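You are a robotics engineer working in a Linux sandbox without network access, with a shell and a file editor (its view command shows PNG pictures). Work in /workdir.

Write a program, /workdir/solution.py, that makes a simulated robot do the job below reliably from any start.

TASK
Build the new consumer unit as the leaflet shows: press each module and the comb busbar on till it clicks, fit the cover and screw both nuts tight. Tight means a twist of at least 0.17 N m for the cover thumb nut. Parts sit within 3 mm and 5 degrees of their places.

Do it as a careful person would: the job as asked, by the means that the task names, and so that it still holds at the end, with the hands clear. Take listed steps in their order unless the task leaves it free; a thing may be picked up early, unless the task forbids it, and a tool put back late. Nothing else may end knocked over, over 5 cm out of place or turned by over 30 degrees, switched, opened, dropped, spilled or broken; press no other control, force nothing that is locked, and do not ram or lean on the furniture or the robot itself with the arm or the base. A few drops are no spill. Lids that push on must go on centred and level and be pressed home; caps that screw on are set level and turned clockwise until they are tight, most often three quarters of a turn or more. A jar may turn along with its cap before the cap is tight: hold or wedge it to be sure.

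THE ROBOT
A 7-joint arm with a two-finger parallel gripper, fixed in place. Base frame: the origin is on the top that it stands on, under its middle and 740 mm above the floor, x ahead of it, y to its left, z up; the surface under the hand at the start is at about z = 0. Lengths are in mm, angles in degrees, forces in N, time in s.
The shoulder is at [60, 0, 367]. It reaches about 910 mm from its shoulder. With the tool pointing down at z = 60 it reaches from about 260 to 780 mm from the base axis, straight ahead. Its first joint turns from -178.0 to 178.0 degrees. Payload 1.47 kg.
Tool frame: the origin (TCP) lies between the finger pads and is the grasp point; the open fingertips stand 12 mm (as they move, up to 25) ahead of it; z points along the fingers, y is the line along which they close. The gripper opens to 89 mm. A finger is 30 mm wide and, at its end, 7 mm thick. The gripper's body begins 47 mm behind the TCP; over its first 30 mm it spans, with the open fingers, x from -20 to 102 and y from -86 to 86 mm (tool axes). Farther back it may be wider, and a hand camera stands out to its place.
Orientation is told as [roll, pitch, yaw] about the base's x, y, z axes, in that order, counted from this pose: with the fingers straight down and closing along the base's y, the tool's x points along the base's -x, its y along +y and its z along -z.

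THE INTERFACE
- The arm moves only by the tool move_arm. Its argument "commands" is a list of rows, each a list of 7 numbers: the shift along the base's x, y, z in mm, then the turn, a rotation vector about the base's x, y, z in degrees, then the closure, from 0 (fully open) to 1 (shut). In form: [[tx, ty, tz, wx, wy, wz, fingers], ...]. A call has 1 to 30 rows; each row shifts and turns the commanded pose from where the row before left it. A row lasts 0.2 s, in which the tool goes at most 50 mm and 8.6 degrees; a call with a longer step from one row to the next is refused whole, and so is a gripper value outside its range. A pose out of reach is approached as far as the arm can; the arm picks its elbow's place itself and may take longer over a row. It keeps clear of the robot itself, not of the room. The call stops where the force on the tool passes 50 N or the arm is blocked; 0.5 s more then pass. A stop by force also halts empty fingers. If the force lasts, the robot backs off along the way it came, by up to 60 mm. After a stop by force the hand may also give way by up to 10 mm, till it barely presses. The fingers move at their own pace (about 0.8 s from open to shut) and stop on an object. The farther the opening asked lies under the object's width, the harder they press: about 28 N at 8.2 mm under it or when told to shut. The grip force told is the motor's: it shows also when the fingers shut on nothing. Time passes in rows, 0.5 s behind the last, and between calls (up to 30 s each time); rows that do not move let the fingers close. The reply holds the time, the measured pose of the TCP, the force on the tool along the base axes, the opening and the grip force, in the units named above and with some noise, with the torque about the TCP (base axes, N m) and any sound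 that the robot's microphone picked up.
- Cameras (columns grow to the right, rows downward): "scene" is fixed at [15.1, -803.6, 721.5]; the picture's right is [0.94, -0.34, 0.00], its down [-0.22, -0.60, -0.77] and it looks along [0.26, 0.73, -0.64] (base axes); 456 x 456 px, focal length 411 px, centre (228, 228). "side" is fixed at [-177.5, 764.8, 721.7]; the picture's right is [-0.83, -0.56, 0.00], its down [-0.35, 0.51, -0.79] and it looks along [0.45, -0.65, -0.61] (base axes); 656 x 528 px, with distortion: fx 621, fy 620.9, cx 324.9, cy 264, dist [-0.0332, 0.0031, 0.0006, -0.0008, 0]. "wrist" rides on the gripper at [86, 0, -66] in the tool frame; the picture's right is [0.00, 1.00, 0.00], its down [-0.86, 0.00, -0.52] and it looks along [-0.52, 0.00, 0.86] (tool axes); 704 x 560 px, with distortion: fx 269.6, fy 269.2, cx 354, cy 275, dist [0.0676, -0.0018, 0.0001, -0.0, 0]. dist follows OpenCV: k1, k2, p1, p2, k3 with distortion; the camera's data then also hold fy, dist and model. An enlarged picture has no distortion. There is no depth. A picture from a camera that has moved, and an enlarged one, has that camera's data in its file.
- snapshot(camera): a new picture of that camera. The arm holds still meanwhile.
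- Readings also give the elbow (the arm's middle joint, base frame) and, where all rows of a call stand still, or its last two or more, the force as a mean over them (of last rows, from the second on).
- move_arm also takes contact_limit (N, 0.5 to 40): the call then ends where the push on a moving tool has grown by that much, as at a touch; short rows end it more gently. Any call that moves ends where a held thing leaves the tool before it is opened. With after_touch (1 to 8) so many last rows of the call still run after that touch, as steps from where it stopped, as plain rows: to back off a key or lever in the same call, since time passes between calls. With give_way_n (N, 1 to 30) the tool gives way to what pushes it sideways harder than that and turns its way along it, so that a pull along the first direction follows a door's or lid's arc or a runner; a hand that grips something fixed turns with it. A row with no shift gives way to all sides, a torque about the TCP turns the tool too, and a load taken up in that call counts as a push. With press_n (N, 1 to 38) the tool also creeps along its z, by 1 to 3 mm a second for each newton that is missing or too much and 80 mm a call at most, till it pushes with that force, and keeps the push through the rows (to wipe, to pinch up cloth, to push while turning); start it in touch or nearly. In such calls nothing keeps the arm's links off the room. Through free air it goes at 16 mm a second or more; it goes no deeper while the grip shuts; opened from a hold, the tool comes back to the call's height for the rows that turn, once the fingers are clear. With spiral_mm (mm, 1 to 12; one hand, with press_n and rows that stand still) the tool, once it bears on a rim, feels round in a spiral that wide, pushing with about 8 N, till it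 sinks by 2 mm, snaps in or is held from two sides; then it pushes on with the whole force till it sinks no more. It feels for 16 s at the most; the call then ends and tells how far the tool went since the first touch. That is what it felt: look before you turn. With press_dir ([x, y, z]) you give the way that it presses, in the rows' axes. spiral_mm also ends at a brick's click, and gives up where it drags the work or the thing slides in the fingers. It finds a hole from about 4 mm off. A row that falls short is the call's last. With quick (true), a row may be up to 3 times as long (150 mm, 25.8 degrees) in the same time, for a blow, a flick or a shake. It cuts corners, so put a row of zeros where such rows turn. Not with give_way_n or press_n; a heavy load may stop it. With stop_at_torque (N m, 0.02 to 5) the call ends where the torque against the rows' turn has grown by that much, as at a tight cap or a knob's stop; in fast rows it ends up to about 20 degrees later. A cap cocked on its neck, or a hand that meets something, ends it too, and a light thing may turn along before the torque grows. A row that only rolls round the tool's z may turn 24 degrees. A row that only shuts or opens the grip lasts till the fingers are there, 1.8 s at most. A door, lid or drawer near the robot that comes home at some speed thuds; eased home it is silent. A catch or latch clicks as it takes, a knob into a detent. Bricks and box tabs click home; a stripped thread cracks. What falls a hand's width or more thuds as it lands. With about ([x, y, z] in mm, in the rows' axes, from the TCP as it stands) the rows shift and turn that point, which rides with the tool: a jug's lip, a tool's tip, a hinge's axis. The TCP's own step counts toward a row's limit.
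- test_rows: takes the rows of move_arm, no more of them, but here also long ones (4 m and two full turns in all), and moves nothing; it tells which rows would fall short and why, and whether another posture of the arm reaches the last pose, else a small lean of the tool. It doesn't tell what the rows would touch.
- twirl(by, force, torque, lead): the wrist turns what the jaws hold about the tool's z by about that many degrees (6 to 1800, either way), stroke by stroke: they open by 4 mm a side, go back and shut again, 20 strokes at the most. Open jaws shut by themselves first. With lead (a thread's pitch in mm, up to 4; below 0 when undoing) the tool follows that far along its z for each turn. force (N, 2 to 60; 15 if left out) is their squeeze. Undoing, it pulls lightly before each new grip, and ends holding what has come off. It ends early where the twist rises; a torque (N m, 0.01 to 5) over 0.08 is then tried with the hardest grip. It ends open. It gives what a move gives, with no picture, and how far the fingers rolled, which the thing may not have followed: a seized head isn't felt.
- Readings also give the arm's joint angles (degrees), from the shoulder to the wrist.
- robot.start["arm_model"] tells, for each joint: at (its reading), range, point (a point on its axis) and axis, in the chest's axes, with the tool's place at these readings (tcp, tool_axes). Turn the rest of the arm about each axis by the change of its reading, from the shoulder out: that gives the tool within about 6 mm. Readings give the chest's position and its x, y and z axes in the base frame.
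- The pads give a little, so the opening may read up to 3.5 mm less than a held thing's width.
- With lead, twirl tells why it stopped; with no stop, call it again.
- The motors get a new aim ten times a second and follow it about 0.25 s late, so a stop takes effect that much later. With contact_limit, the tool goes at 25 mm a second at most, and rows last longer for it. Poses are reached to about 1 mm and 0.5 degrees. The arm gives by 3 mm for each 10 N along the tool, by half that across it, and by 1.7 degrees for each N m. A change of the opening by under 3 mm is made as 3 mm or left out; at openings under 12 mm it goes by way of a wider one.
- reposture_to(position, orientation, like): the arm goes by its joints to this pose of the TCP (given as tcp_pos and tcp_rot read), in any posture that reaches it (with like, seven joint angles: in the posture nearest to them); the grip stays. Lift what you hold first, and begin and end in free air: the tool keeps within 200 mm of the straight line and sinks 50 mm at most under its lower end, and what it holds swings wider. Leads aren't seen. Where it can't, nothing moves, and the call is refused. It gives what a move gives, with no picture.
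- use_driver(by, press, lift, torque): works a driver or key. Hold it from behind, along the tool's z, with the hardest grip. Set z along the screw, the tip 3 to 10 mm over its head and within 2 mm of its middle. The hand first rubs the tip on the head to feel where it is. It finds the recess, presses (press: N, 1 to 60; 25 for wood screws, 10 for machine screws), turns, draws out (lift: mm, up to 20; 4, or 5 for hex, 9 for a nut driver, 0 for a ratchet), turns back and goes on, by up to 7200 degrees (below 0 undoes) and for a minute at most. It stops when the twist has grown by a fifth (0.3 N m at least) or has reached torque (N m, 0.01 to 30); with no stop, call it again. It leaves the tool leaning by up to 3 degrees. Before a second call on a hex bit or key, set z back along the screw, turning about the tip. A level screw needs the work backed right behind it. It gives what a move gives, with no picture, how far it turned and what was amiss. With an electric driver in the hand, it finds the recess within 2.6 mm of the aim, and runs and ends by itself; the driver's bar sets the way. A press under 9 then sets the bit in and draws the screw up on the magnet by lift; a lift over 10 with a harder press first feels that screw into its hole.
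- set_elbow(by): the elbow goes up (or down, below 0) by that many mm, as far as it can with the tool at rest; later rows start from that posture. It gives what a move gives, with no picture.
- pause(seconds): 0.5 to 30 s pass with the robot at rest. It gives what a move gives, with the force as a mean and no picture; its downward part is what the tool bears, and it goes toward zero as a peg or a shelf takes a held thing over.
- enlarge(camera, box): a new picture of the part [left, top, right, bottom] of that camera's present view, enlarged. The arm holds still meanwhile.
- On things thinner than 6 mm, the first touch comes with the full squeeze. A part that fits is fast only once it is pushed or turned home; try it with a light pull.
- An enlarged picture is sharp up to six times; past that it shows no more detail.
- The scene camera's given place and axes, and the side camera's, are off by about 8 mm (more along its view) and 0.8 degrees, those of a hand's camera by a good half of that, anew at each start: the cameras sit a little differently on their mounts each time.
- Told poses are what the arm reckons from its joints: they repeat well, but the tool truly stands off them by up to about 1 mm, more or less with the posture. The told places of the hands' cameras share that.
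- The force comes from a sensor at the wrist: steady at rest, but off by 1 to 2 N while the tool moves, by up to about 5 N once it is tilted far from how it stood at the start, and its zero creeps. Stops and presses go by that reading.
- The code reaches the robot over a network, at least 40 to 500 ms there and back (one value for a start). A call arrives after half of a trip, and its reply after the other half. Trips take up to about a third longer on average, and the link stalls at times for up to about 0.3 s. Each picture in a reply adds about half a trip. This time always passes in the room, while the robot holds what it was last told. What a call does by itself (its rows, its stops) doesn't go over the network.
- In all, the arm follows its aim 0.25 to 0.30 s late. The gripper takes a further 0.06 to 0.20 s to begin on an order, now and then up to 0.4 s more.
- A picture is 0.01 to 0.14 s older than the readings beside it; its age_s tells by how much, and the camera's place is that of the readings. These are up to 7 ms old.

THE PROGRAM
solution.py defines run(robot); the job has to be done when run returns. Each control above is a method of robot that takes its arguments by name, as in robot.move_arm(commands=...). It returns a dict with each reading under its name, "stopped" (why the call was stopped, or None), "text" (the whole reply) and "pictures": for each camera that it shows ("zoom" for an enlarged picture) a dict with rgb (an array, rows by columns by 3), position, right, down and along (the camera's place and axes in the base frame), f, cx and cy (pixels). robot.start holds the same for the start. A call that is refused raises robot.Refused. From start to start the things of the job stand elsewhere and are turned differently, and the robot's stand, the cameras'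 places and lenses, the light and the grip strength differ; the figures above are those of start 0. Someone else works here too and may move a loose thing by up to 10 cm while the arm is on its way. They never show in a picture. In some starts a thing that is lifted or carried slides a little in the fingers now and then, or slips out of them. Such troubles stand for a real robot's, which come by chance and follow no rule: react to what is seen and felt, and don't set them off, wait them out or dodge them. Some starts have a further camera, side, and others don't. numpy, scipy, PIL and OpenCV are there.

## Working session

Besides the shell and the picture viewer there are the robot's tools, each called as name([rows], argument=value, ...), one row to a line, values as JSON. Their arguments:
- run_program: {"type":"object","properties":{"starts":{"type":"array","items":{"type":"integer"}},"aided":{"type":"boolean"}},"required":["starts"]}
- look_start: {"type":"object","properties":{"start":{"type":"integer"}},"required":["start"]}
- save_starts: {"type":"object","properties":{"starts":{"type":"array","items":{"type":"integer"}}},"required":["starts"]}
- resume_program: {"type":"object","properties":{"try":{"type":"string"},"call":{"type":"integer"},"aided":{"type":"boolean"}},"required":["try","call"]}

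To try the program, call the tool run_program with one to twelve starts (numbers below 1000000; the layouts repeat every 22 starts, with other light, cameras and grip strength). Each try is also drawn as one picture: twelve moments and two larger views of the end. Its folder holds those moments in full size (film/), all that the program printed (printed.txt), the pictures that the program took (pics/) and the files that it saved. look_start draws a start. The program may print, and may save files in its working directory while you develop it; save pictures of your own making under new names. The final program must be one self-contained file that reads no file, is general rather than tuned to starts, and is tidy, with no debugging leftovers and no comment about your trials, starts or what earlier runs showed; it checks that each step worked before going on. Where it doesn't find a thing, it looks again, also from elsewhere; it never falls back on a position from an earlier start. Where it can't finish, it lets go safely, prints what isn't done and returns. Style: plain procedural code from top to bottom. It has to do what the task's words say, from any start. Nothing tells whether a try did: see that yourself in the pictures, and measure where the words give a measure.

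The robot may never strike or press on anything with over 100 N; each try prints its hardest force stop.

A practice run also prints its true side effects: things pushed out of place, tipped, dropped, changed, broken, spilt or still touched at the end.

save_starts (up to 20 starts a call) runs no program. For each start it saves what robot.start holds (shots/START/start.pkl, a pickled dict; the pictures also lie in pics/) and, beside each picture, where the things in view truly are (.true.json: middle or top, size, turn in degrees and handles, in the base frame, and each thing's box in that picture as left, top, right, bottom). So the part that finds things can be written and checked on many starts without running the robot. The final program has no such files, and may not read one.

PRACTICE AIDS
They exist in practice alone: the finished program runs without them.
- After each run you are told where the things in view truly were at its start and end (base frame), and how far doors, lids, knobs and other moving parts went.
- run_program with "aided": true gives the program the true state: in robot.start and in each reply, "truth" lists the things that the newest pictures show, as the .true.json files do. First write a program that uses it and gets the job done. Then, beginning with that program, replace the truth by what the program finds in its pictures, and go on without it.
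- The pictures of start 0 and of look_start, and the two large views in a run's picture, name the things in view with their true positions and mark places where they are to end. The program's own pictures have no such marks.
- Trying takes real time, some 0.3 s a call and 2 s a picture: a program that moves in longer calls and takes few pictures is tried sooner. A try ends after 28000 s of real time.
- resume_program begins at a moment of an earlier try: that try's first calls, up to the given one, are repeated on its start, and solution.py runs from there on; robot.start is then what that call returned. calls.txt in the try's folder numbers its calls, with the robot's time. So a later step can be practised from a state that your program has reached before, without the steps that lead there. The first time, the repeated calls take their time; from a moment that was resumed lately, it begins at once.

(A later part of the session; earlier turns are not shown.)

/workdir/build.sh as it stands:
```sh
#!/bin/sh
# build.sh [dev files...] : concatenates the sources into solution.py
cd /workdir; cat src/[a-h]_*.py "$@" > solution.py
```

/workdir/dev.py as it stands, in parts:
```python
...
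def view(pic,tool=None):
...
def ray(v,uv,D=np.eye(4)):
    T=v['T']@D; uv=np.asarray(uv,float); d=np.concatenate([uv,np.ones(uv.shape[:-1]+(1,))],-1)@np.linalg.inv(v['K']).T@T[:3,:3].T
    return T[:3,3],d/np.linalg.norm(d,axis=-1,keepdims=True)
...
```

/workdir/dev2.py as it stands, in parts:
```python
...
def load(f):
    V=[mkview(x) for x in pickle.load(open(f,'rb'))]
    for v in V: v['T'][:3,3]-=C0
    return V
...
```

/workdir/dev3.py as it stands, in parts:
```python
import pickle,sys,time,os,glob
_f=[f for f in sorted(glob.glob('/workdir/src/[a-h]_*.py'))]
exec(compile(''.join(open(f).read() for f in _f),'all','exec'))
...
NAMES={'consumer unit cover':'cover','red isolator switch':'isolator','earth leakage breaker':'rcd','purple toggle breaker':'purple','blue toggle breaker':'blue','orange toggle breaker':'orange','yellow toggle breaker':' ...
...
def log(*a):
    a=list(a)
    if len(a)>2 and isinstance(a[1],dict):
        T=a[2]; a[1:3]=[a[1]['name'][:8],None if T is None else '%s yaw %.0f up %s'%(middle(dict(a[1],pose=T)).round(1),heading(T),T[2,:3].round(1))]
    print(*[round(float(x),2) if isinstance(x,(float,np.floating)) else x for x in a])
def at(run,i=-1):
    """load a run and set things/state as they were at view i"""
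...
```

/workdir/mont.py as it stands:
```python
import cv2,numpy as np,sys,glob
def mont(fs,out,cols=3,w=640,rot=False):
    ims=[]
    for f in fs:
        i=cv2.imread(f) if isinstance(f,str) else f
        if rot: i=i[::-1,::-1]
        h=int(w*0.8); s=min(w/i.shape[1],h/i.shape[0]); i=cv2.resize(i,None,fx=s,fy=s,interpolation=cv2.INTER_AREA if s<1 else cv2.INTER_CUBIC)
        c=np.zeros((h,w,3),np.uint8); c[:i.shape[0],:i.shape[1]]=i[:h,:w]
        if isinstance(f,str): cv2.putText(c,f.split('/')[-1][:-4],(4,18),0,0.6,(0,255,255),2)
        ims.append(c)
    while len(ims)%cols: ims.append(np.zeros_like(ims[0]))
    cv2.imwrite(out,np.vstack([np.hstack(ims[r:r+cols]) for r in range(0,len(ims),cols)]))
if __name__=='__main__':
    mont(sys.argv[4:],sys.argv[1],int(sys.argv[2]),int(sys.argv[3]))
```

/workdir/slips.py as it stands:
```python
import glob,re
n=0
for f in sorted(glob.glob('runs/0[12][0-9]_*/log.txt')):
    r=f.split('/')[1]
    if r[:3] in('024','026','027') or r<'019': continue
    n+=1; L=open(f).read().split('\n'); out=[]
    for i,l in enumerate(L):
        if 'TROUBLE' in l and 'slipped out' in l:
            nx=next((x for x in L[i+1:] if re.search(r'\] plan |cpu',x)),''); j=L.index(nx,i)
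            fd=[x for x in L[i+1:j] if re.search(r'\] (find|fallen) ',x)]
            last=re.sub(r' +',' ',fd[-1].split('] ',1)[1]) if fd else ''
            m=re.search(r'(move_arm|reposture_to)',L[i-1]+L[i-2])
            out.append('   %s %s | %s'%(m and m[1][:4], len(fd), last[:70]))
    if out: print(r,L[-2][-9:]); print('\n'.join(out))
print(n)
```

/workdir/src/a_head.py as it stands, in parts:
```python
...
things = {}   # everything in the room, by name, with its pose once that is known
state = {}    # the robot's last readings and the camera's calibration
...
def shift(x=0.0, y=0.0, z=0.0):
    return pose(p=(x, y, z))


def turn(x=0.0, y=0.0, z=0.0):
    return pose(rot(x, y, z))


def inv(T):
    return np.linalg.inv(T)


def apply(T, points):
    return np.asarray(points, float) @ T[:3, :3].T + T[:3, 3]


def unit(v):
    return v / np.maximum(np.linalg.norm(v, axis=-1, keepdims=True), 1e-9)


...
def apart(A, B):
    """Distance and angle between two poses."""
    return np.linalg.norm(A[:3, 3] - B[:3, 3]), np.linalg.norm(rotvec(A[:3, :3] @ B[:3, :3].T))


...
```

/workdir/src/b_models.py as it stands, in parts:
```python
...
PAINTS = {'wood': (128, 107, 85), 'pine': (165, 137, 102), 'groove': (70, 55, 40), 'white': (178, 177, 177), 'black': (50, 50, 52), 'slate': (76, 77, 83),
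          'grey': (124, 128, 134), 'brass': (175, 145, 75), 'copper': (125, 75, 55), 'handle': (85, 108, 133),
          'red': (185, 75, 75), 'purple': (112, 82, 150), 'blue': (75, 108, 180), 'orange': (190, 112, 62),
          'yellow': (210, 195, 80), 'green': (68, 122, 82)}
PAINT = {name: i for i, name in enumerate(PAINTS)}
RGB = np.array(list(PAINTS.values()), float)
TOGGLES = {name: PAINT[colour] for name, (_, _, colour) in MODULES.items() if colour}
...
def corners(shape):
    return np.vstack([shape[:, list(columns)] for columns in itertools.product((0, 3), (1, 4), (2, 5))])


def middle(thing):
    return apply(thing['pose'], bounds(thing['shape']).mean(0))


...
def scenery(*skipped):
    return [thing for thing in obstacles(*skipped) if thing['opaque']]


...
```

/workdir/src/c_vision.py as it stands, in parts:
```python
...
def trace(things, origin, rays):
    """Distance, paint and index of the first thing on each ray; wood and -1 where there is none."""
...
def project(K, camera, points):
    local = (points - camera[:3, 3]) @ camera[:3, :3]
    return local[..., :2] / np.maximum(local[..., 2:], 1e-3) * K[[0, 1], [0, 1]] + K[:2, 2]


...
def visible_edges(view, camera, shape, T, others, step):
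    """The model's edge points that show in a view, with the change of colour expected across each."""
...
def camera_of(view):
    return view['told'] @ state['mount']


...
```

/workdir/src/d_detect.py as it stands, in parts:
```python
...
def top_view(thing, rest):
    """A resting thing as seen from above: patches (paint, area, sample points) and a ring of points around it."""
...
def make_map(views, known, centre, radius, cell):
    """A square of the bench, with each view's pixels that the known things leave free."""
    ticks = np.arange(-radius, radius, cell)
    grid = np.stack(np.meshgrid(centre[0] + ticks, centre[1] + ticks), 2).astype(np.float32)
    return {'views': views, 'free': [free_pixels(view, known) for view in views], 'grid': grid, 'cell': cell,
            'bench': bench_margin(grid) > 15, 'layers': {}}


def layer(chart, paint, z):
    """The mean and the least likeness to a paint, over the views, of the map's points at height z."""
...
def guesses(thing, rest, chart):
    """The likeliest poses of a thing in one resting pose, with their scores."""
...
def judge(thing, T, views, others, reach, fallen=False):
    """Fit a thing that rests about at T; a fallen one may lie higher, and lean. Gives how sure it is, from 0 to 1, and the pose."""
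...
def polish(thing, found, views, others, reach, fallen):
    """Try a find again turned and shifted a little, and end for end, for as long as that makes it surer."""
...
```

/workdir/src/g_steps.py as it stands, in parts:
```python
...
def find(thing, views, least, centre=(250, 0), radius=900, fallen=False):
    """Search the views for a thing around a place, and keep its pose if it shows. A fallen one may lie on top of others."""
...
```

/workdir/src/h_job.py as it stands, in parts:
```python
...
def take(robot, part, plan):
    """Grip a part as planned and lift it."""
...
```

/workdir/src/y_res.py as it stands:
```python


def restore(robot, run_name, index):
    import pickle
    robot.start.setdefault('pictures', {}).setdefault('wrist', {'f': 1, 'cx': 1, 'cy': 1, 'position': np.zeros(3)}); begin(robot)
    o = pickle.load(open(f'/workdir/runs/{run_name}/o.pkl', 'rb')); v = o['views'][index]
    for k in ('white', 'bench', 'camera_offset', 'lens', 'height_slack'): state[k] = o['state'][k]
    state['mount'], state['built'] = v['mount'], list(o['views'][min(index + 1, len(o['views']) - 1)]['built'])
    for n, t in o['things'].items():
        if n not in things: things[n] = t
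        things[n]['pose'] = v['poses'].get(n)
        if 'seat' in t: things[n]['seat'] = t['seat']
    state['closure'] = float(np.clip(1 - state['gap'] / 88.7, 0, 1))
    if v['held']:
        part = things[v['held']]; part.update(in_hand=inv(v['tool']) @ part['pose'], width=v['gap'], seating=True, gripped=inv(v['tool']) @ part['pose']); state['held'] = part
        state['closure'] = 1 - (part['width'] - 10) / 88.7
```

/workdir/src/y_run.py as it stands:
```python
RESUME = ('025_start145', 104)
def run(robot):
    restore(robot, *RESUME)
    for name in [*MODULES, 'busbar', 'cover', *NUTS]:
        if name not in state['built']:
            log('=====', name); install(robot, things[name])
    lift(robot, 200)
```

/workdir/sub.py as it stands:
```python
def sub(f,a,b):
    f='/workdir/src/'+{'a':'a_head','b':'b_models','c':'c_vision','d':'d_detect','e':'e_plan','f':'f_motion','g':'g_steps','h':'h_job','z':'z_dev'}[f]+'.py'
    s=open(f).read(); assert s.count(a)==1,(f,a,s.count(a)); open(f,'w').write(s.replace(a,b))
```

```bash
cd /workdir
grep -h -B1 "has moved in the fingers" runs/02[03589]_*/log.txt | grep "in hand" | sed 's/.*in hand//; s/  */ /g' | paste - - | cut -c1-150; echo; grep -h "loose" runs/02[03589]_*/log.txt | awk '$6<0.45{n++} END{print n, NR}'; for f in runs/02[03589]_*/log.txt; do awk -v f=$f '/=====/{p=$5} /loose/ && $6<0.45{printf "%s %s %s %s %s\n", substr(f,6,12), p, $2, $5,$6}' $f; done | paste - - - | head -30
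```

```text
 0.92 [-0.5 0.4 3.9] [ 0.1 -0.1 0.1]	 0.44 [ 0.5 -0.1 4.6] [ 0.3 -0.5 -0.4]
 0.33 [-0.4 0.4 1. ] [ 0.2 -5. 0. ]	 0.90 [-0.1 0.3 2.6] [-0.1 -0.3 -0.2]
 0.90 [-1. 1.5 2.5] [-0.3 0.9 0.3]	 0.94 [-0.1 1.9 2.7] [ 0.3 0.9 -0.5]
 0.61 [-1.1 0.1 4.1] [-0.4 6.1 -0.5]	 0.82 [-1.9 0.3 1.8] [-0.5 -4.5 -0.2]
 0.34 [-2.1 0.1 12.4] [ 0.2 -1.2 -0. ]	 0.89 [-0.2 -0.2 3.9] [ 0.3 0.9 -0.3]
 0.88 [-0.9 0.6 4.4] [-0.1 -0.1 -0.2]	 0.86 [-0.6 -0.2 3. ] [0.4 0.3 0.5]
 0.32 [-1.6 -0.1 -3.1] [-0.2 13.4 0.1]	 0.05 [ 1.4 -0.3 4.6] [-0.3 -2.8 -0.3]
 0.87 [-0.2 0.4 3.1] [0.4 0.1 0.4]	 0.67 [ 0.4 -0.2 0.9] [-0.4 6.2 -0. ]
 0.96 [-4. 0.8 4.5] [ 0.1 -9. -0. ]	 0.96 [-1.7 0.3 3.3] [ 0.1 -2.1 -0.2]
 0.62 [-1.8 0.1 1.1] [-0.1 -3.1 0.1]	 0.38 [0.7 0.2 9.1] [-0.4 1.7 -0.1]
 0.94 [1.2 0.7 3. ] [ 0.1 2.4 -0.2]	 0.95 [-0.2 0.2 4.8] [-0.1 0.5 0.1]
 0.48 [0.5 0.2 5.6] [-0.2 0.6 0. ]	 0.89 [-0.7 0.4 4.2] [-0.3 -0.3 -0.3]
 0.43 [-2.4 0.1 3.2] [ 0.1 3.3 -0.1]	 0.66 [-0.7 0.4 5.4] [-0.2 0.3 0. ]
 0.52 [0.9 0.3 0.9] [0.2 6.3 0.1]	 0.40 [0.6 0. 3.8] [ 0.5 -0.1 -0.1]
 0.60 [-0.5 -0.5 6. ] [ 0. -0.2 -0.2]	 0.83 [-0.9 -1.1 2.9] [-0.1 0.7 0. ]
 0.91 [-4.3 -0.7 2.7] [-0.3 -1.8 -0.5]	 0.50 [ 0.4 0.4 -1. ] [-0.4 5.1 -0.3]
 0.60 [ 1.3 0.1 -0.8] [ 0.3 10.3 0.2]	 0.33 [ 0.5 0.1 -0.7] [-0.1 19.2 0.3]
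 0.68 [0.7 0.2 0.5] [0.2 3.6 0.3]	 0.38 [ 2.7 -0.6 0.9] [ 0.1 4. -0.3]
 0.67 [ 0.8 -0.1 5.2] [-0.1 2.2 -0. ]	 0.90 [-1.4 -0. 4. ] [ 0.1 0. -0.2]
 0.31 [-0.1 -0.5 10.8] [-0.4 1. -0.1]	 0.57 [ 0.4 -0.3 4.5] [-0. 8.2 0.2]
 0.96 [ 0.2 -0.5 5.1] [ 0.1 2.1 -0. ]	 0.33 [-2.2 -0.3 3.4] [0.4 1.2 0.4]
 0.86 [-1.7 -0.7 5.4] [ 0.3 -0.8 -0.3]	 0.93 [-1.4 -0.3 4.9] [ 0.2 -1. -0.2]
 0.56 [-7.6 -0.6 5.2] [ 0.1 -4. -0.4]	 0.52 [-0.2 -0.2 -0.1] [ 1. -4.2 0.7]
 0.27 [-3.3 -1.4 6.9] [ 0.8 -1.1 -0.3]	 0.23 [-0.8 0.1 13.8] [0.1 0.9 0. ]
 0.92 [-1.9 -0. 3. ] [ 0.1 -3.2 -0. ]	 0.95 [-0.8 0.2 5.6] [ 0.1 -0.7 -0.1]
 0.28 [3.4 0.6 4.2] [-0.9 2. 0.4]	

9 210
023_start107 earth v27 0.43 0.43	023_start107 orange v57 0.25 0.26	023_start127 isolator v23 0.39 0.40
029_start178 busbar v111 0.08 0.12	029_start178 busbar v112 0.00 0.10	029_start178 busbar v113 0.00 0.09
029_start178 busbar v114 0.05 0.11	029_start178 busbar v115 0.06 0.12	029_start187 earth v25 0.41 0.37
```

```bash
cd /workdir && cat > e1.py <<'E'
from sub import sub
sub('h',"state['tried'] = ways\n","state['tried'] = [ways]\n")
sub('h',"""    if distance > 2.5 or angle > 3:
""","""    if distance > 2.5 or angle > 3:
        state['tried'] = []
""")
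sub('h',"state.update(shunned=[], tried={'posture': state['joints'], 'tool': state['tool']})","state.update(shunned=[], tried=[])")
sub('h',"state['shunned'].append(state['tried'])","state['shunned'] += state['tried']")
sub('h',"for z in (-3, 0, 6) for lean","for z in (-3, 0, 5, 10, 15) for lean")
E
python e1.py; cat src/z_drop.py; cat > t5.py <<'E'
from dev3 import *
import re
for d in sorted(glob.glob('runs/02[2-9]*/o.pkl')):
    d=d.split('/')[1]
    L=[re.match(r'\[\d+ v(\d+) \d+s\] fallen (\w+).* ([\d.]+)$',l) for l in open(f'runs/{d}/log.txt')]; L=[m for m in L if m]
    if not L: continue
    o=pickle.load(open(f'runs/{d}/o.pkl','rb')); V=o['views']; U=o['things']['unit']['pose']; seen={}
    for m in L:
        v=V[int(m[1])]
        for x in v['truth'] or []:
            if NAMES[x['name']] in v['tag'] and U is not None:
                p=apply(inv(U),x['centre'])
                if abs(p[0])<160 and abs(p[1])<100: seen.setdefault((v['tag'],tuple(p.round(-1))),[x['tilt'],p.round()]).append((int(m[1]),m[3]))
    for k,s in seen.items(): print(d,k[0],s[:7])
E
python t5.py
```

```text
# dev only: fault injection
_line_up, _locate = line_up, locate
FAULT = {'done': set(), 'rng': None}
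def _rng(robot):
    if FAULT['rng'] is None: FAULT['rng'] = np.random.default_rng(int(abs(sum(robot.start['tcp_pos'])) * 10) + int(robot.start['pictures']['wrist']['rgb'].sum() % 1000))
    return FAULT['rng']
def line_up(robot, part, plan):
    r = _rng(robot)
    if part['name'] not in FAULT['done']:
        FAULT['done'].add(part['name'])
        if r.random() < (0.25 if part['name'] in MODULES else 0.5):
            approach(robot, plan['place'], 'laden')
            h = r.uniform(25, 90); d = np.r_[r.uniform(-4, 4, 2), min(0, h - height_over(part, plan['target']))]
            glide(robot, shift(*d) @ state['tool'], 60, rest=1, contact_limit=5)
            log('DROP', height_over(part, plan['target']))
            set_gap(robot, part['width'] + 10)
            state['held'] = None
            raise RuntimeError('DROPPED on purpose')
    return _line_up(robot, part, plan)
def locate(robot, part):
    r = _rng(robot)
    if ('m', part['name']) not in FAULT['done'] and part['pose'] is not None:
        FAULT['done'].add(('m', part['name']))
        if r.random() < 0.25:
            a = r.uniform(0, 6.28); log('MOVED', part['name'])
            part['pose'] = shift(100 * np.cos(a), 100 * np.sin(a)) @ part['pose']
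    return _locate(robot, part)
023_start107 right nut [0, array([-113.,    0.,  104.]), (134, '0.58')]
024_start122 isolator [7, array([-64.,   9.,  69.]), (20, '0.85'), (24, '0.48'), (29, '0.70')]
024_start132 yellow breaker [0, array([45., -0., 68.]), (90, '0.79')]
024_start132 busbar [180, array([ 20., -55.,  37.]), (125, '0.50'), (130, '0.67'), (134, '0.51'), (138, '0.64'), (142, '0.66')]
024_start135 isolator [90, array([-12.,   5.,  51.]), (26, '0.62'), (31, '0.64'), (36, '0.70')]
024_start135 earth leakage breaker [0, array([-33.,   0.,  67.]), (53, '0.71')]
024_start135 yellow breaker [7, array([50., 14., 68.]), (103, '0.77')]
024_start135 busbar [180, array([ 21., -55.,  36.]), (140, '0.29'), (152, '0.20'), (164, '0.28'), (176, '0.31'), (180, '0.35')]
024_start136 isolator [90, array([-43.,  -6.,  52.]), (20, '0.74')]
024_start136 blue breaker [0, array([10.,  1., 68.]), (65, '0.76')]
024_start136 busbar [0, array([ 19., -39.,  80.]), (150, '0.54'), (155, '0.77'), (159, '0.71'), (163, '0.56'), (167, '0.53')]
024_start137 orange breaker [7, array([32., 12., 69.]), (64, '0.76')]
024_start137 right nut [0, array([-113.,   -1.,  104.]), (142, '0.24'), (306, '0.13')]
024_start137 right nut [90, array([ 98.,  24., 106.]), (142, '0.24'), (306, '0.13')]
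024_start138 cover [1, array([-3.,  7., 81.]), (116, '0.74')]
025_start146 left nut [0, array([-114.,    0.,  104.]), (141, '0.33'), (146, '0.35'), (166, '0.20'), (178, '0.48'), (182, '0.27')]
028_start156 right nut [0, array([-113.,   -0.,  104.]), (142, '0.71')]
029_start190 earth leakage breaker [90, array([53.,  1., 62.]), (50, '0.45'), (78, '0.53'), (83, '0.51'), (88, '0.38'), (116, '0.46')]
```

```bash
cd /workdir && cp -r src old/src_030 && cat > e1.py <<'E'
from sub import sub
sub('c','''def visible_edges(view, camera, shape, T, others, step):
    """The model's edge points that show in a view, with the change of colour expected across each."""
''','''def visible_edges(view, camera, shape, T, others, step, ridges=False):
    """The model's edge points that show in a view, with the change of colour expected across each.

    With ridges, the rims of upward faces count within one paint too: such a face is lighter than what lies under it.
    """
''')
sub('c','''    (d0, p0, o0), (d1, p1, o1) = (trace(things, eye, unit(points + s * aside - eye)) for s in (-1, 1))
    slack = 1 + 6 * np.linalg.norm(aside, axis=1)
    keep = (p0 != p1) & (np.abs(np.minimum(d0, d1) - distance) < slack) & (np.where(d0 < d1, o0, o1) == 0)
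    change = RGB[p1] - RGB[p0]
''','''    rays = [unit(points + s * aside - eye) for s in (-1, 1)]
    (d0, p0, o0), (d1, p1, o1) = (trace(things, eye, ray) for ray in rays)
    width = np.linalg.norm(aside, axis=1)
    z0, z1 = ((eye[2] + d.clip(0, 1e4) * ray[:, 2] - points[:, 2]) / width for d, ray in zip((d0, d1), rays))
    ridge = ridges & (p0 == p1) & (np.maximum(z0, z1) > -0.5) & (np.minimum(z0, z1) < -0.9) & (np.abs(tangent[:, 2]) < 0.5)
    keep = ((p0 != p1) | ridge) & (np.abs(np.minimum(d0, d1) - distance) < 1 + 6 * width) & (np.where(d0 < d1, o0, o1) == 0)
    change = RGB[p1] - RGB[p0] + (ridge * (z1 - z0))[:, None]
''')
sub('c',"others + view['hand'], step)","others + view['hand'], step, thing.get('ridges', False))")
sub('d',"trial = dict(thing, pose=T)\n","trial = dict(thing, pose=T, ridges=on_unit(thing, T))\n")
sub('d','''def misfit(''','''def on_unit(thing, T):
    """Whether a module at T lies in the unit's base, which is as white as itself."""
    base = things['unit']['pose']
    return thing['name'] in TOGGLES and base is not None and bool((np.abs(apply(inv(base), T[:3, 3])[:2]) < (150, 90)).all())


def misfit(''')
E
python e1.py; cat > t5.py <<'E'
from dev3 import *
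import dev3
V,t=at('029_start190',50); state['height_slack']=.1
part=things['earth leakage breaker']; known=scenery(part); views=V[47:51]
best=[]
t0=time.time()
for rest in part['rests']:
  if abs(rest[2,0])>.9:
    for yaw in range(0,360,15):
        T=shift(261,-104,44)@turn(z=yaw)@rest
        best.append(judge(part,T,views,known,6,True))
print(time.time()-t0)
best.sort(key=lambda f:-f[0])
for s,T in best[:4]: dev3.log('j',part,T,s)
s,T=polish(part,best[0],views,known,6,True); dev3.log('p',part,T,s)
np.save('T190.npy',T)
ims=[]
for v in views[:2]:
    im=np.clip(v['image'],0,255).astype(np.uint8)[...,::-1].copy(); c=camera_of(v)
    e=visible_edges(v,c,part['shape'],T,known+v['hand'],1.5,True)
    for a in project(v['K'],c,apply(T,e[0])): cv2.circle(im,tuple(int(x) for x in a+.5),1,(255,0,255),-1)
    ims.append(im)
mont(ims,'v/a.png',2,700)
find(part,views,0.3,middle(part),220,True)
E
python t5.py
```

```text
8.29053783416748
j earth le [ 260.7 -104.8   61.1] yaw -66 up [-1.   0.2  0. ] 0.77
j earth le [ 260.7 -104.8   61. ] yaw -65 up [-1.   0.2 -0. ] 0.74
j earth le [ 260.9 -105.1   61.4] yaw 114 up [ 1.  -0.2  0. ] 0.61
j earth le [ 260.8 -105.    61.1] yaw 114 up [ 1.  -0.2  0. ] 0.61
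p earth le [ 260.8 -104.8   61.1] yaw -66 up [-1.   0.2  0. ] 0.79
find earth le [466.4  43.6  42.9] yaw 94 up [-0.  1. -0.] 0.14
fallen earth le [237.5 -77.3  79.7] yaw -90 up [0. 1. 0.] 0.42
```

View /workdir/v/a.png

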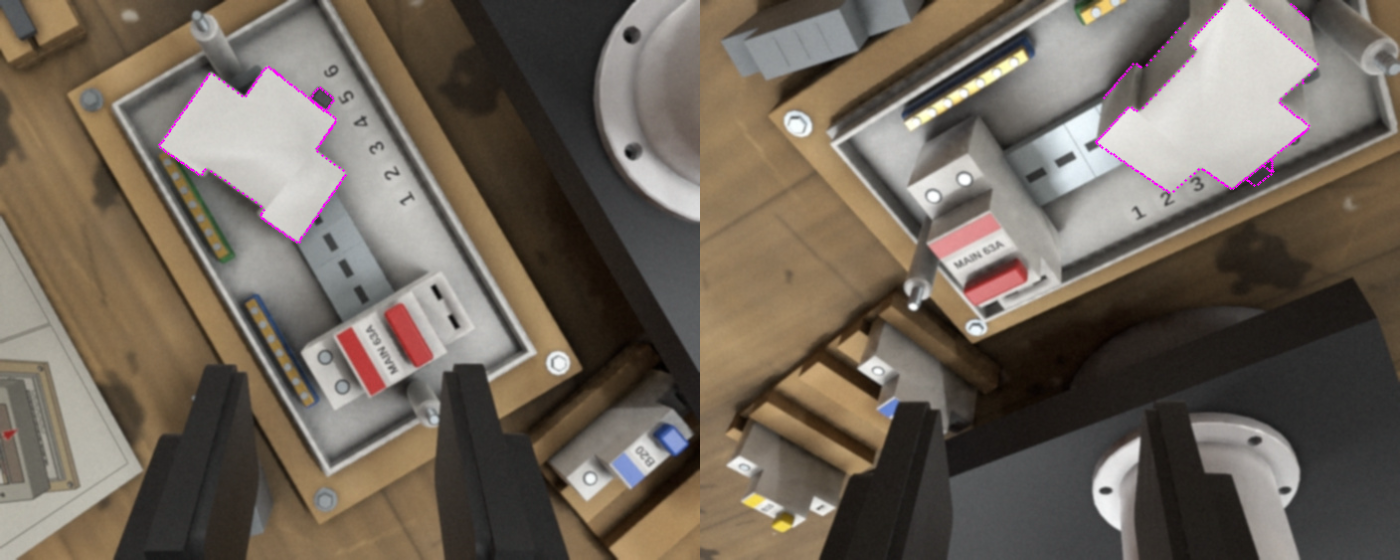

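```bash
cd /workdir && cat > t5.py <<'E'
from dev3 import *
import dev3
Tt=np.load('T190.npy')
def lightness(view,s):
    grey=np.log(view['image'].mean(2)+8)
    return (128+1500*(grey-cv2.GaussianBlur(grey,(0,0),s))).clip(0,255).astype(np.uint8)
def rims(thing,rest):
    points = apply(rest, corners(thing['shape'])); step=1.5
    x, y = np.meshgrid(*[np.arange(points[:, k].min() - 7 * step, points[:, k].max() + 7 * step, step) for k in (0, 1)])
    eye = np.array([0, 0, 1e5]); rays = unit(np.c_[x.ravel(), y.ravel(), 0 * x.ravel()] - eye)
    depth, paint, owner = trace([{'shape': thing['shape'], 'pose': rest}], eye, rays)
    z=np.where(owner==0,eye[2]+depth.clip(0,2e5)*rays[:,2],0); top=np.median(z[owner==0])
    m=(owner==0).reshape(x.shape).astype(np.uint8); r=np.random.default_rng(0); out=[]
    for mm in (m,1-m):
        d=cv2.distanceTransform(mm,cv2.DIST_L2,3); k=r.permutation(np.flatnonzero((d>1.5)&(d<4)))[:48]
        out.append(np.c_[x.ravel()[k],y.ravel()[k],np.full(len(k),top)])
    return out
for vi in (50,78,83,88):
  V,t=at('029_start190',vi); state['height_slack']=.1
  part=things['earth leakage breaker']; known=scenery(part); views=V[vi-3:vi+1]
  for s in (8,16):
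    for v in views: v['likeness'][PAINT['groove']]=lightness(v,s)
    chart=make_map(views,[o for o in known if o['name']!='unit'],middle(part),220,2); cell=2; size=len(chart['grid']); res=[]
    at_=np.flatnonzero((np.abs(apply(inv(things['unit']['pose']),np.c_[chart['grid'].reshape(-1,2),np.zeros(size*size)])[:,:2])<(150,90)).all(1))
    yaws=np.arange(0,360,7.5); cos, sin = np.cos(np.radians(yaws))[:, None], np.sin(np.radians(yaws))[:, None]
    def mean(points, paint, kind):
        offsets = [np.round((x * sin + y * cos) / cell) * size + np.round((x * cos - y * sin) / cell) for x, y, _ in points]
        return sum(layer(chart, paint, z)[kind].take(at_ + offset.astype(int), mode='clip') for offset, z in zip(offsets, points[:, 2])) / len(points)
    for ri,rest in enumerate(part['rests']):
        for h in (28,40):
            R=shift(z=h)@rest; a,b=rims(part,R); sc=mean(a,PAINT['groove'],0)-mean(b,PAINT['groove'],0)
            k,i=np.unravel_index(sc.argmax(),sc.shape); T=shift(*chart['grid'].reshape(-1,2)[at_[i]])@turn(z=yaws[k])@R
            res.append((round(float(sc.max()),2),ri,h,round(np.linalg.norm(middle(dict(part,pose=T))-middle(dict(part,pose=Tt)))),round(apart(T,Tt)[1])))
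    print(vi,s,sorted(res)[::-1][:5])
E
python t5.py
```

```text
50 8 [(0.38, 7, 40, 119, 97), (0.38, 3, 28, 125, 153), (0.38, 1, 40, 5, 166), (0.37, 8, 40, 120, 111), (0.37, 6, 28, 179, 106)]
50 16 [(0.44, 4, 40, 101, 84), (0.44, 1, 40, 5, 166), (0.41, 8, 40, 120, 111), (0.41, 2, 40, 3, 14), (0.39, 5, 40, 104, 97)]
78 8 [(0.45, 5, 28, 154, 97), (0.42, 6, 28, 154, 141), (0.4, 3, 28, 204, 153), (0.4, 0, 40, 197, 153), (0.38, 4, 40, 155, 157)]
78 16 [(0.46, 5, 28, 156, 97), (0.43, 6, 40, 208, 121), (0.43, 0, 40, 195, 153), (0.42, 7, 40, 152, 97), (0.42, 4, 40, 139, 84)]
83 8 [(0.39, 5, 28, 77, 130), (0.34, 6, 28, 75, 141), (0.33, 8, 28, 80, 144), (0.33, 0, 40, 71, 96), (0.32, 3, 28, 74, 96)]
83 16 [(0.46, 5, 28, 77, 130), (0.43, 5, 40, 54, 130), (0.4, 6, 28, 77, 141), (0.4, 0, 40, 73, 96), (0.39, 8, 28, 98, 111)]
88 8 [(0.33, 8, 40, 103, 111), (0.33, 7, 40, 87, 161), (0.33, 5, 28, 100, 97), (0.33, 0, 40, 110, 153), (0.31, 5, 40, 101, 97)]
88 16 [(0.44, 5, 28, 63, 97), (0.42, 8, 40, 99, 111), (0.42, 4, 40, 80, 84), (0.41, 7, 40, 95, 97), (0.38, 5, 40, 60, 97)]
```

```bash
cd /workdir && python - <<'E'
s=open('t5.py').read()
s=s.replace("return (128+1500*(grey-cv2.GaussianBlur(grey,(0,0),s))).clip(0,255).astype(np.uint8)",
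 "g=np.hypot(*np.gradient(grey)); return (255*cv2.GaussianBlur((g/s).clip(0,1)**2,(0,0),1.0)).astype(np.uint8)")
s=s.replace("for mm in (m,1-m):\n        d=cv2.distanceTransform(mm,cv2.DIST_L2,3); k=r.permutation(np.flatnonzero((d>1.5)&(d<4)))[:48]",
 "for lo,hi in ((0,1.2),(2.5,99)):\n        d=cv2.distanceTransform(m,cv2.DIST_L2,3); k=r.permutation(np.flatnonzero((d>lo)&(d<hi)))[:60]")
s=s.replace("for s in (8,16)","for s in (0.012,0.025)")
s=s.replace("sc=mean(a,PAINT['groove'],0)-mean(b,PAINT['groove'],0)","sc=np.log(.03+mean(a,PAINT['groove'],0))-0.7*np.log(.03+mean(b,PAINT['groove'],0))+2*np.log(.03+mean(b,PAINT['white'],0))")
open('t5.py','w').write(s)
E
python t5.py
```

```text
50 0.012 [(-0.19, 1, 40, 8, 166), (-0.22, 2, 40, 4, 14), (-0.26, 1, 28, 18, 166), (-0.35, 2, 28, 18, 17), (-0.39, 3, 28, 17, 90)]
50 0.025 [(0.12, 1, 40, 6, 166), (0.07, 2, 40, 3, 17), (0.0, 1, 28, 18, 166), (-0.08, 2, 28, 18, 17), (-0.16, 3, 28, 17, 90)]
78 0.012 [(-0.18, 1, 40, 8, 166), (-0.22, 2, 40, 3, 14), (-0.32, 1, 28, 17, 166), (-0.35, 3, 28, 17, 92), (-0.38, 2, 28, 18, 17)]
78 0.025 [(0.22, 1, 40, 8, 166), (0.15, 2, 40, 3, 14), (-0.04, 1, 28, 17, 166), (-0.06, 3, 28, 18, 90), (-0.13, 2, 28, 18, 17)]
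83 0.012 [(-0.17, 1, 40, 4, 166), (-0.19, 2, 40, 4, 17), (-0.29, 1, 28, 19, 166), (-0.37, 2, 28, 21, 22), (-0.5, 3, 28, 14, 92)]
83 0.025 [(0.08, 1, 40, 5, 166), (0.04, 2, 40, 4, 17), (-0.14, 1, 28, 19, 166), (-0.23, 2, 28, 21, 22), (-0.38, 3, 28, 14, 92)]
88 0.012 [(-0.12, 1, 40, 5, 166), (-0.17, 2, 40, 9, 17), (-0.27, 1, 28, 20, 166), (-0.29, 2, 28, 23, 29), (-0.39, 3, 28, 13, 94)]
88 0.025 [(0.19, 1, 40, 5, 166), (0.08, 2, 40, 9, 17), (-0.11, 1, 28, 20, 166), (-0.19, 2, 28, 23, 22), (-0.22, 3, 28, 13, 94)]
```

```bash
cd /workdir && python fall.py 029_start190 024_start135 024_start136 024_start122 025_start146 028_start146 > st1.txt 2>&1 &
cd /workdir && sleep 5 && cat > e1.py <<'E'
from sub import sub
sub('b',"RGB = np.array(list(PAINTS.values()), float)\n","RGB = np.array(list(PAINTS.values()), float)\nEDGE = -1  # in place of a paint: any sharp change of lightness\n")
sub('d','''    if paint not in view['likeness']:
        wanted,''','''    if paint == EDGE and paint not in view['likeness']:
        slope = np.hypot(*np.gradient(np.log(view['image'].mean(2) + 8)))
        view['likeness'][paint] = cv2.convertScaleAbs(255 * cv2.GaussianBlur((40 * slope).clip(0, 1) ** 2, (0, 0), 1))
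    if paint not in view['likeness']:
        wanted,''')
sub('d','''    """A resting thing as seen from above: patches (paint, area, sample points) and a ring of points around it."""''',
'''    """A resting thing as seen from above: patches (paint, area, sample points), points on its rim and a ring of them around it."""''')
sub('d','''    return patches, np.c_[x.ravel()[ring], y.ravel()[ring], np.full(len(ring), max(points[:, 2].min(), 0))]''',
'''    rim = random.permutation(np.flatnonzero((owner == 0) & cv2.dilate(away, np.ones((3, 3))).ravel().astype(bool)))[:60]
    return patches, eye + depth[rim, None] * rays[rim], np.c_[x.ravel()[ring], y.ravel()[ring], np.full(len(ring), max(points[:, 2].min(), 0))]''')
sub('d','''def guesses(thing, rest, chart):
    """The likeliest poses of a thing in one resting pose, with their scores."""
    patches, ring = top_view(thing, rest)''','''def guesses(thing, rest, chart, fallen):
    """The likeliest poses of a thing in one resting pose, with their scores. A fallen module may lie on white: its rim tells it."""
    patches, rim, ring = top_view(thing, rest)''')
sub('d','''    scores = area ** 0.35 * np.log(1.03 - mean(ring, paint, 1))
''','''    if fallen and thing['name'] in TOGGLES:
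        scores = area ** 0.35 * (np.log(0.03 + mean(rim, EDGE, 0)) - 0.7 * np.log(0.03 + mean(body, EDGE, 0)) - 0.5)
    else:
        scores = area ** 0.35 * np.log(1.03 - mean(ring, paint, 1))
''')
sub('d',"{12, 28, max(28, 4 * round","{12, 28, max(40, 4 * round")
sub('d',"shift(z=height) @ rest, chart) if","shift(z=height) @ rest, chart, fallen) if")
E
python e1.py; timeout 560 python fall.py 029_start190 024_start135 024_start136 024_start122 025_start146 028_start146 > st2.txt 2>&1; cat st1.txt; echo; cat st2.txt
```

```text
start122 20 isol 0.85 > [0.22 0.47] True true [320. 264.  69.] t7 away 27 err 14.4 32s
start122 24 isol 0.48 > [0.16 0.63] True true [320. 264.  69.] t7 away 70 err 1.2 20s
start122 46 eart 0.30 > [0.13 0.19] False true [210. -19.  34.] t161 away 296 err 296.8 34s
start135 26 isol 0.62 > [0.05 0.75] True true [315. 112.  52.] t90 away 121 err 0.7 28s
start135 31 isol 0.64 > [0.14 0.34] False true [315. 112.  52.] t90 away 7 err 7.4 48s
start135 53 eart 0.71 > [0.16 0.66] True true [310. 133.  68.] t0 away 75 err 0.7 14s
start135 74 blue 0.70 > [0.28 0.69] True true [170.  40.  17.] t98 away 189 err 0.7 20s
start135 103 yell 0.77 > [0.22 0.71] True true [324.  50.  69.] t7 away 64 err 0.8 18s
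start135 123 blan 0.59 > [0.6  0.61] True true [217. 344.  41.] t0 away 0 err 0.3 21s
start135 140 busb 0.29 > [0.22 0.68] True true [255.  79.  37.] t180 away 81 err 1.5 17s
start135 152 busb 0.20 > [0.2  0.25] False true [255.  79.  37.] t180 away 693 err 693.6 12s
start136 20 isol 0.74 > [0.13 0.75] True true [304.  -6.  52.] t90 away 66 err 1.1 21s
start136 49 purp 0.56 > [0.57 0.56] True true [ 230. -257.   46.] t0 away 98 err 1.7 38s
start136 65 blue 0.76 > [0.3  0.68] True true [310. -59.  68.] t0 away 63 err 1.0 14s
start136 75 oran 0.59 > [0.56 0.6 ] True true [ 147. -386.   46.] t0 away 2 err 2.0 27s
start136 85 yell 0.61 > [0.6 0.6] True true [184. 328.  46.] t0 away 100 err 1.0 36s
start136 90 yell 0.59 > [0.59 0.59] True true [185. 328.  46.] t0 away 19 err 1.1 31s
start136 121 gree 0.63 > [0.57 0.56] True true [ 206. -295.   46.] t0 away 101 err 2.1 31s
start136 150 busb 0.54 > [0.11 0.62] True true [270. -68.  80.] t0 away 51 err 1.2 26s
start136 155 busb 0.77 > [0.02 0.6 ] True true [270. -68.  80.] t0 away 51 err 1.1 21s
start146 75 oran 0.82 > [0.38 0.82] True true [ 226. -390.   31.] t90 away 106 err 1.2 20s

start122 20 isol 0.85 > [0.22 0.45] True true [320. 264.  69.] t7 away 27 err 14.1 51s
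start122 24 isol 0.48 > [0.16 0.42] True true [320. 264.  69.] t7 away 70 err 42.0 42s
start122 46 eart 0.30 > [0.13 0.37] True true [210. -19.  34.] t161 away 296 err 258.0 44s
start135 26 isol 0.62 > [0.05 0.75] True true [315. 112.  52.] t90 away 121 err 0.7 27s
start135 31 isol 0.64 > [0.14 0.78] True true [315. 112.  52.] t90 away 7 err 0.9 29s
start135 53 eart 0.71 > [0.16 0.66] True true [310. 133.  68.] t0 away 75 err 0.7 19s
start135 74 blue 0.70 > [0.28 0.69] True true [170.  40.  17.] t98 away 189 err 0.7 24s
start135 103 yell 0.77 > [0.22 0.71] True true [324.  50.  69.] t7 away 64 err 0.8 21s
start135 123 blan 0.59 > [0.6  0.61] True true [217. 344.  41.] t0 away 0 err 0.3 24s
start135 140 busb 0.29 > [0.22 0.68] True true [255.  79.  37.] t180 away 81 err 1.5 17s
start135 152 busb 0.20 > [0.2  0.25] False true [255.  79.  37.] t180 away 693 err 693.6 12s
start136 20 isol 0.74 > [0.13 0.75] True true [304.  -6.  52.] t90 away 66 err 1.1 22s
start136 49 purp 0.56 > [0.57 0.56] True true [ 230. -257.   46.] t0 away 98 err 1.7 43s
start136 65 blue 0.76 > [0.3  0.69] True true [310. -59.  68.] t0 away 63 err 1.1 19s
start136 75 oran 0.59 > [0.56 0.6 ] True true [ 147. -386.   46.] t0 away 2 err 2.0 26s
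start136 85 yell 0.61 > [0.6 0.6] True true [184. 328.  46.] t0 away 100 err 1.0 35s
start136 90 yell 0.59 > [0.59 0.59] True true [185. 328.  46.] t0 away 19 err 1.1 33s
start136 121 gree 0.63 > [0.57 0.56] True true [ 206. -295.   46.] t0 away 101 err 2.1 31s
```

```bash
cd /workdir && pkill -f fall.py; cat > e1.py <<'E'
from sub import sub
sub('d',"if fallen and thing['name'] in TOGGLES:","if fallen and thing['name'] in TOGGLES and rest[2, 2] < 0.5:")
E
python e1.py; cat > t5.py <<'E'
from dev3 import *
import dev3
for vi in (20,24):
  V,t=at('024_start122',vi); state['height_slack']=.1
  part=things['isolator']; views=V[vi-3:vi+1]; P=part['pose']; print([x for x in V[vi]['truth'] if 'isol' in x['name']])
  ou=dev3.on_unit
  for f in (ou,lambda *a:False):
    dev3.on_unit=f; part['pose']=P
    find(part,views,0.3,middle(part),220,True)
  dev3.on_unit=ou
E
timeout 280 python t5.py > st1.txt 2>&1 & cd /workdir; timeout 400 python fall.py 029_start190 028_start146 > st2.txt 2>&1; wait; cat st1.txt st2.txt
```

```text
[{'name': 'red isolator switch', 'centre': [320.0, 264.0, 69.0], 'size': [36.0, 86.0, 75.0], 'yaw': -86.0, 'tilt': 7, 'foot_top_z': [26.0, 112.0]}]
find isolator [324.4 269.5  94.7] yaw -87 up [ 0. -0.  1.] 0.22
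fallen isolator [321.1 263.5  68.2] yaw -87 up [ 0.  -0.1  1. ] 0.68
find isolator [306.8 267.3  94.8] yaw -90 up [-0.  0.  1.] 0.19
fallen isolator [321.  263.5  68.1] yaw -86 up [-0.  -0.1  1. ] 0.77
[{'name': 'red isolator switch', 'centre': [320.0, 264.0, 69.0], 'size': [36.0, 86.0, 75.0], 'yaw': -86.0, 'tilt': 7, 'foot_top_z': [26.0, 112.0]}]
find isolator [422.9 244.   42.8] yaw -90 up [ 0.  1. -0.] 0.16
fallen isolator [320.8 263.4  68.4] yaw -87 up [ 0.  -0.1  1. ] 0.63
find isolator [422.9 244.   42.8] yaw -90 up [ 0.  1. -0.] 0.16
fallen isolator [320.9 263.5  68.3] yaw -86 up [ 0.  -0.1  1. ] 0.7
start146 67 blue 0.59 > [0.57 0.59] True true [-71. 241.   9.] t90 away 268 err 2.9 29s
start146 94 yell 0.58 > [0.58 0.58] True true [142. 292.  46.] t0 away 1 err 1.1 31s
start146 159 left 0.76 > [0.73] True true [ 365. -432.   12.] t90 away 23 err 1.1 4s
start190 17 isol 0.60 > [0.59 0.6 ] True true [213. 428.  18.] t90 away 0 err 0.9 27s
start190 50 eart 0.45 > [0.14 0.79] True true [ 261. -104.   62.] t90 away 130 err 1.2 24s
start190 78 eart 0.53 > [0.   0.81] True true [ 261. -104.   62.] t90 away 130 err 1.2 16s
```

```bash
cd /workdir && cat > e1.py <<'E'
from sub import sub
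sub('d','''def on_unit(thing, T):
    """Whether a module at T lies in the unit's base, which is as white as itself."""
    base = things['unit']['pose']
    return thing['name'] in TOGGLES and base is not None and bool((np.abs(apply(inv(base), T[:3, 3])[:2]) < (150, 90)).all())
''','''def on_white(thing, T):
    """Whether a module at T has toppled into the unit's base, which is as white as itself."""
    toppled = thing['name'] in TOGGLES and T[2, 2] < 0.5
    return bool(toppled and (np.abs(apply(inv(things['unit']['pose']), T[:3, 3])[:2]) < (150, 90)).all())
''')
sub('d',"ridges=on_unit(thing, T)","ridges=on_white(thing, T)")
E
python e1.py; sed -i "s/^RESUME = .*/RESUME = ('029_start190', 47)/" src/y_run.py; ./build.sh src/y_res.py src/y_run.py src/z_dev.py; sed -n 255,261p runs/029_start190/calls.txt
```

```text
255 588.5 s reposture_to
256 590.0 s reposture_to
257 591.8 s reposture_to
258 593.3 s move_arm
259 595.2 s reposture_to
260 597.3 s reposture_to
261 599.4 s reposture_to
```

resume_program(try="029_start190", call=258, aided=true)

```text
start 190: the program ran to its end; ended at 2190 s after 638 calls; force stops 0; side effects: none; picture: runs/031_start190/film.png
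truly, at the start (base frame, mm): consumer unit cover middle [432.0, 294.0, 41.0], turned 115.0 degrees; red isolator switch middle [213.0, 428.0, 18.0], turned -93.0 degrees; earth leakage breaker middle [406.0, -514.0, 18.0], turned 167.0 degrees; purple toggle breaker middle [216.0, -272.0, 46.0], turned -87.0 degrees; blue toggle breaker middle [169.0, 142.0, 46.0], turned -80.0 degrees; orange toggle breaker middle [224.0, -425.0, 46.0], turned -87.0 degrees; yellow toggle breaker middle [141.0, 292.0, 46.0], turned -80.0 degrees; green toggle breaker middle [218.0, -317.0, 46.0], turned -87.0 degrees; grey blanking module middle [375.0, 40.0, 33.0], turned -14.0 degrees; comb busbar middle [350.0, -300.0, 19.0], turned -92.0 degrees; cover thumb nut middle [41.0, -364.0, 11.0], turned -16.0 degrees; cover thumb nut middle [385.0, -414.0, 11.0], turned 46.0 degrees; slotted stand middle [155.0, 217.0, 11.0], turned -80.0 degrees
truly, at the end (base frame, mm): consumer unit cover middle [260.0, -50.0, 67.0], turned -90.0 degrees; red isolator switch middle [260.0, 22.0, 67.0], turned -90.0 degrees; earth leakage breaker middle [260.0, -14.0, 67.0], turned -90.0 degrees; purple toggle breaker middle [260.0, -41.0, 67.0], turned -90.0 degrees; blue toggle breaker middle [260.0, -59.0, 67.0], turned -90.0 degrees; orange toggle breaker middle [260.0, -77.0, 67.0], turned -90.0 degrees; yellow toggle breaker middle [260.0, -95.0, 67.0], turned -90.0 degrees; green toggle breaker middle [260.0, -113.0, 67.0], turned -90.0 degrees; grey blanking module middle [260.0, -131.0, 62.0], turned -90.0 degrees; comb busbar middle [220.0, -68.0, 79.0], turned -90.0 degrees; cover thumb nut middle [260.0, -163.0, 104.0], turned 46.0 degrees; cover thumb nut middle [260.0, 63.0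, 104.0], turned 56.0 degrees; grooved block middle [350.0, -300.0, 8.0], turned -92.0 degrees; slotted stand middle [220.0, -348.0, 11.0], turned -87.0 degrees; consumer unit leaflet middle [529.0, -190.0, 133.0], turned -91.0 degrees
blue breaker: it slipped out of the fingers
yellow breaker: it slipped out of the fingers
blanking module: it didn't click
[626 v113 2190s] cpu 184.33 built 12
```

```bash
cd /workdir; cat > final.py <<'E'
"""Clean build: the sources without their log lines."""
import glob, re
parts = [re.sub(r'(?m)^ *log\(.*\n', '', open(f).read()).strip('\n') for f in sorted(glob.glob('/workdir/src/[a-h]_*.py'))]
open('/workdir/solution.py', 'w').write(re.sub(r'\n{4,}', '\n\n\n', '\n\n\n'.join(parts)) + '\n')
E
python final.py; wc solution.py; python -m pyflakes solution.py 2>&1 | head; grep -n "DEV\|\blog(" solution.py | grep -v np.log; awk 'length>130{n++} length>140{m++} length>120{k++} END{print k,n,m}' solution.py; awk 'length>130{print FNR": "$0}' solution.py; grep -il crack runs/0[23]*/log.txt; grep "twirl" runs/029_start177/log.txt | tail -1 | cut -c1-600
```

```text
 1569 10648 81650 solution.py
python3.13: No module named pyflakes
73 22 6
73: PAINTS = {'wood': (128, 107, 85), 'pine': (165, 137, 102), 'groove': (70, 55, 40), 'white': (178, 177, 177), 'black': (50, 50, 52), 'slate': (76, 77, 83),
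207:     block = np.array([box(60, y, (0, z), paint) for y, z, paint in (((-30.2, -2.2), 16, 'pine'), (2.2, 15.8, 'groove'), ((2.2, 19.8), 16, 'pine'))])
217:         parts.append(make_thing(name, nut_shape(), 'black', [shift(), shift(z=20.2) @ turn(x=180), shift(y=10, z=12.5) @ turn(x=90)]))
360:     by_hue, wood = (np.minimum(p0, p1) <= PAINT['pine']) & (np.maximum(p0, p1) == PAINT['slate']), unit(RGB[PAINT['wood']] * state['white'])
448:         spread = (0.11, 0.04, 0.5 if paint == PAINT['wood'] else 0.25) if wooden else (0.075 + 0.25 * vivid, 0.035 + 0.14 * vivid, 0.33)
475:     """A resting thing as seen from above: patches (paint, area, sample points), points on its rim and a ring of them around it."""
491:     return patches, eye + depth[rim, None] * rays[rim], np.c_[x.ravel()[ring], y.ravel()[ring], np.full(len(ring), max(points[:, 2].min(), 0))]
532:     """The likeliest poses of a thing in one resting pose, with their scores. A fallen module may lie on white: its rim tells it."""
622:     """Fit a thing that rests about at T; a fallen one may lie higher, and lean. Gives how sure it is, from 0 to 1, and the pose."""
695:     """Joint angles that reach the tool poses, and what each posture costs; inf if it fails. The elbow leans aside as in the seeds."""
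795:         stops.append(next(k for k in range(len(path) - 1, stops[-1], -1) if k == stops[-1] + 1 or clear(path[stops[-1]], path[k])))
815:         for flip, lean, depth, aside in itertools.product((0, 180), range(0, 360, 15), (-4, -1.5, 1, 3, 5, 7.5, 12, 17), sideways):
852:     others = [(box(7.8, (-24.4, 1.1), (7, 11)), turn(x=-28.7), 1, offsets), (box(7.8, (-15.6, 5.75), (8.3, 12.7)), turn(), 1, offsets),
892:         tools = np.array([shift(*step) @ T for step in np.vstack([np.linspace(0, corner, 3), np.linspace(corner, hover, 14)[1:]])])
894:         laden = 'laden' not in ways and load.min() > min(1, load[0]) - 1.5 and clearance(hand_shape(width), tools, others, 3.0).min() > 1.2
949:     costs = 50 / room.clip(15, 90) + (15 - room).clip(0) / 10 + 130 / (bench_margin(points) - size).clip(20, 250) + np.abs(reach - 440) / 300
989:     gaps = clearance(part['solid'], [shift(*share * step) @ T for step in steps for share in np.linspace(0, 1, 6)], obstacles(part), 2.0)
997:     return {'tool': inv(part['in_hand'])[None], 'width': np.array([part['width']]), 'seating': np.array([part['seating']]), 'cost': np.zeros(1)}
1024:     hidden = [np.mean(trace(scenery(thing), eye, unit(marks - eye))[0] < np.linalg.norm(marks - eye, axis=1) - 25) for eye in eyes]
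1033:         costs += 2 * np.exp(-(np.linalg.norm(rays - rays[k], axis=1) / 0.4) ** 2) + 0.7 * np.exp(-((joints[:, 6] - last[6]) / 50) ** 2)
1128:     return np.array([[picture['f'], 0, picture['cx'] - 0.5], [0, picture.get('fy', picture['f']), picture['cy'] - 0.5], [0, 0, 1]])
1139:     cameras = np.array([shift(x=JOINT_POINTS[0, 0]) @ turn(z=bearing) @ shift(radius, 0, 500) @ turn(x=180) for bearing in range(-120, 91, 30)])
[607 v119 1307s] twirl [ 0.3 -0.7 -0.1] time_s: 1307.3 | tcp_pos: [309.7, -263.4, 128.7] | tcp_rot: [0.0, -0.2, 85.2] | force: [0.0, 0.4, -0.6] | mean force: [-0.12, 0.42, -0.71] | torque: [-0.04, 0.02, 0.02] | finger_gap: 37.7 | grip_force: 0.0 | joint angles: [-21.5, 4.9, -24.3, 151.0, 5.1, 24.8, 44.5] | elbow: [120.0, -47.0, 655.2] | chest position: [0.0, 0.0, 367.0] | chest axes: [[1.0, 0.0, 0.0], [0.0, 1.0, 0.0], [0.0, 0.0, 1.0]] | fingers rolled: 194.0 | strokes: 4 | stopped: the twist at the wrist rose to the torque asked for
```

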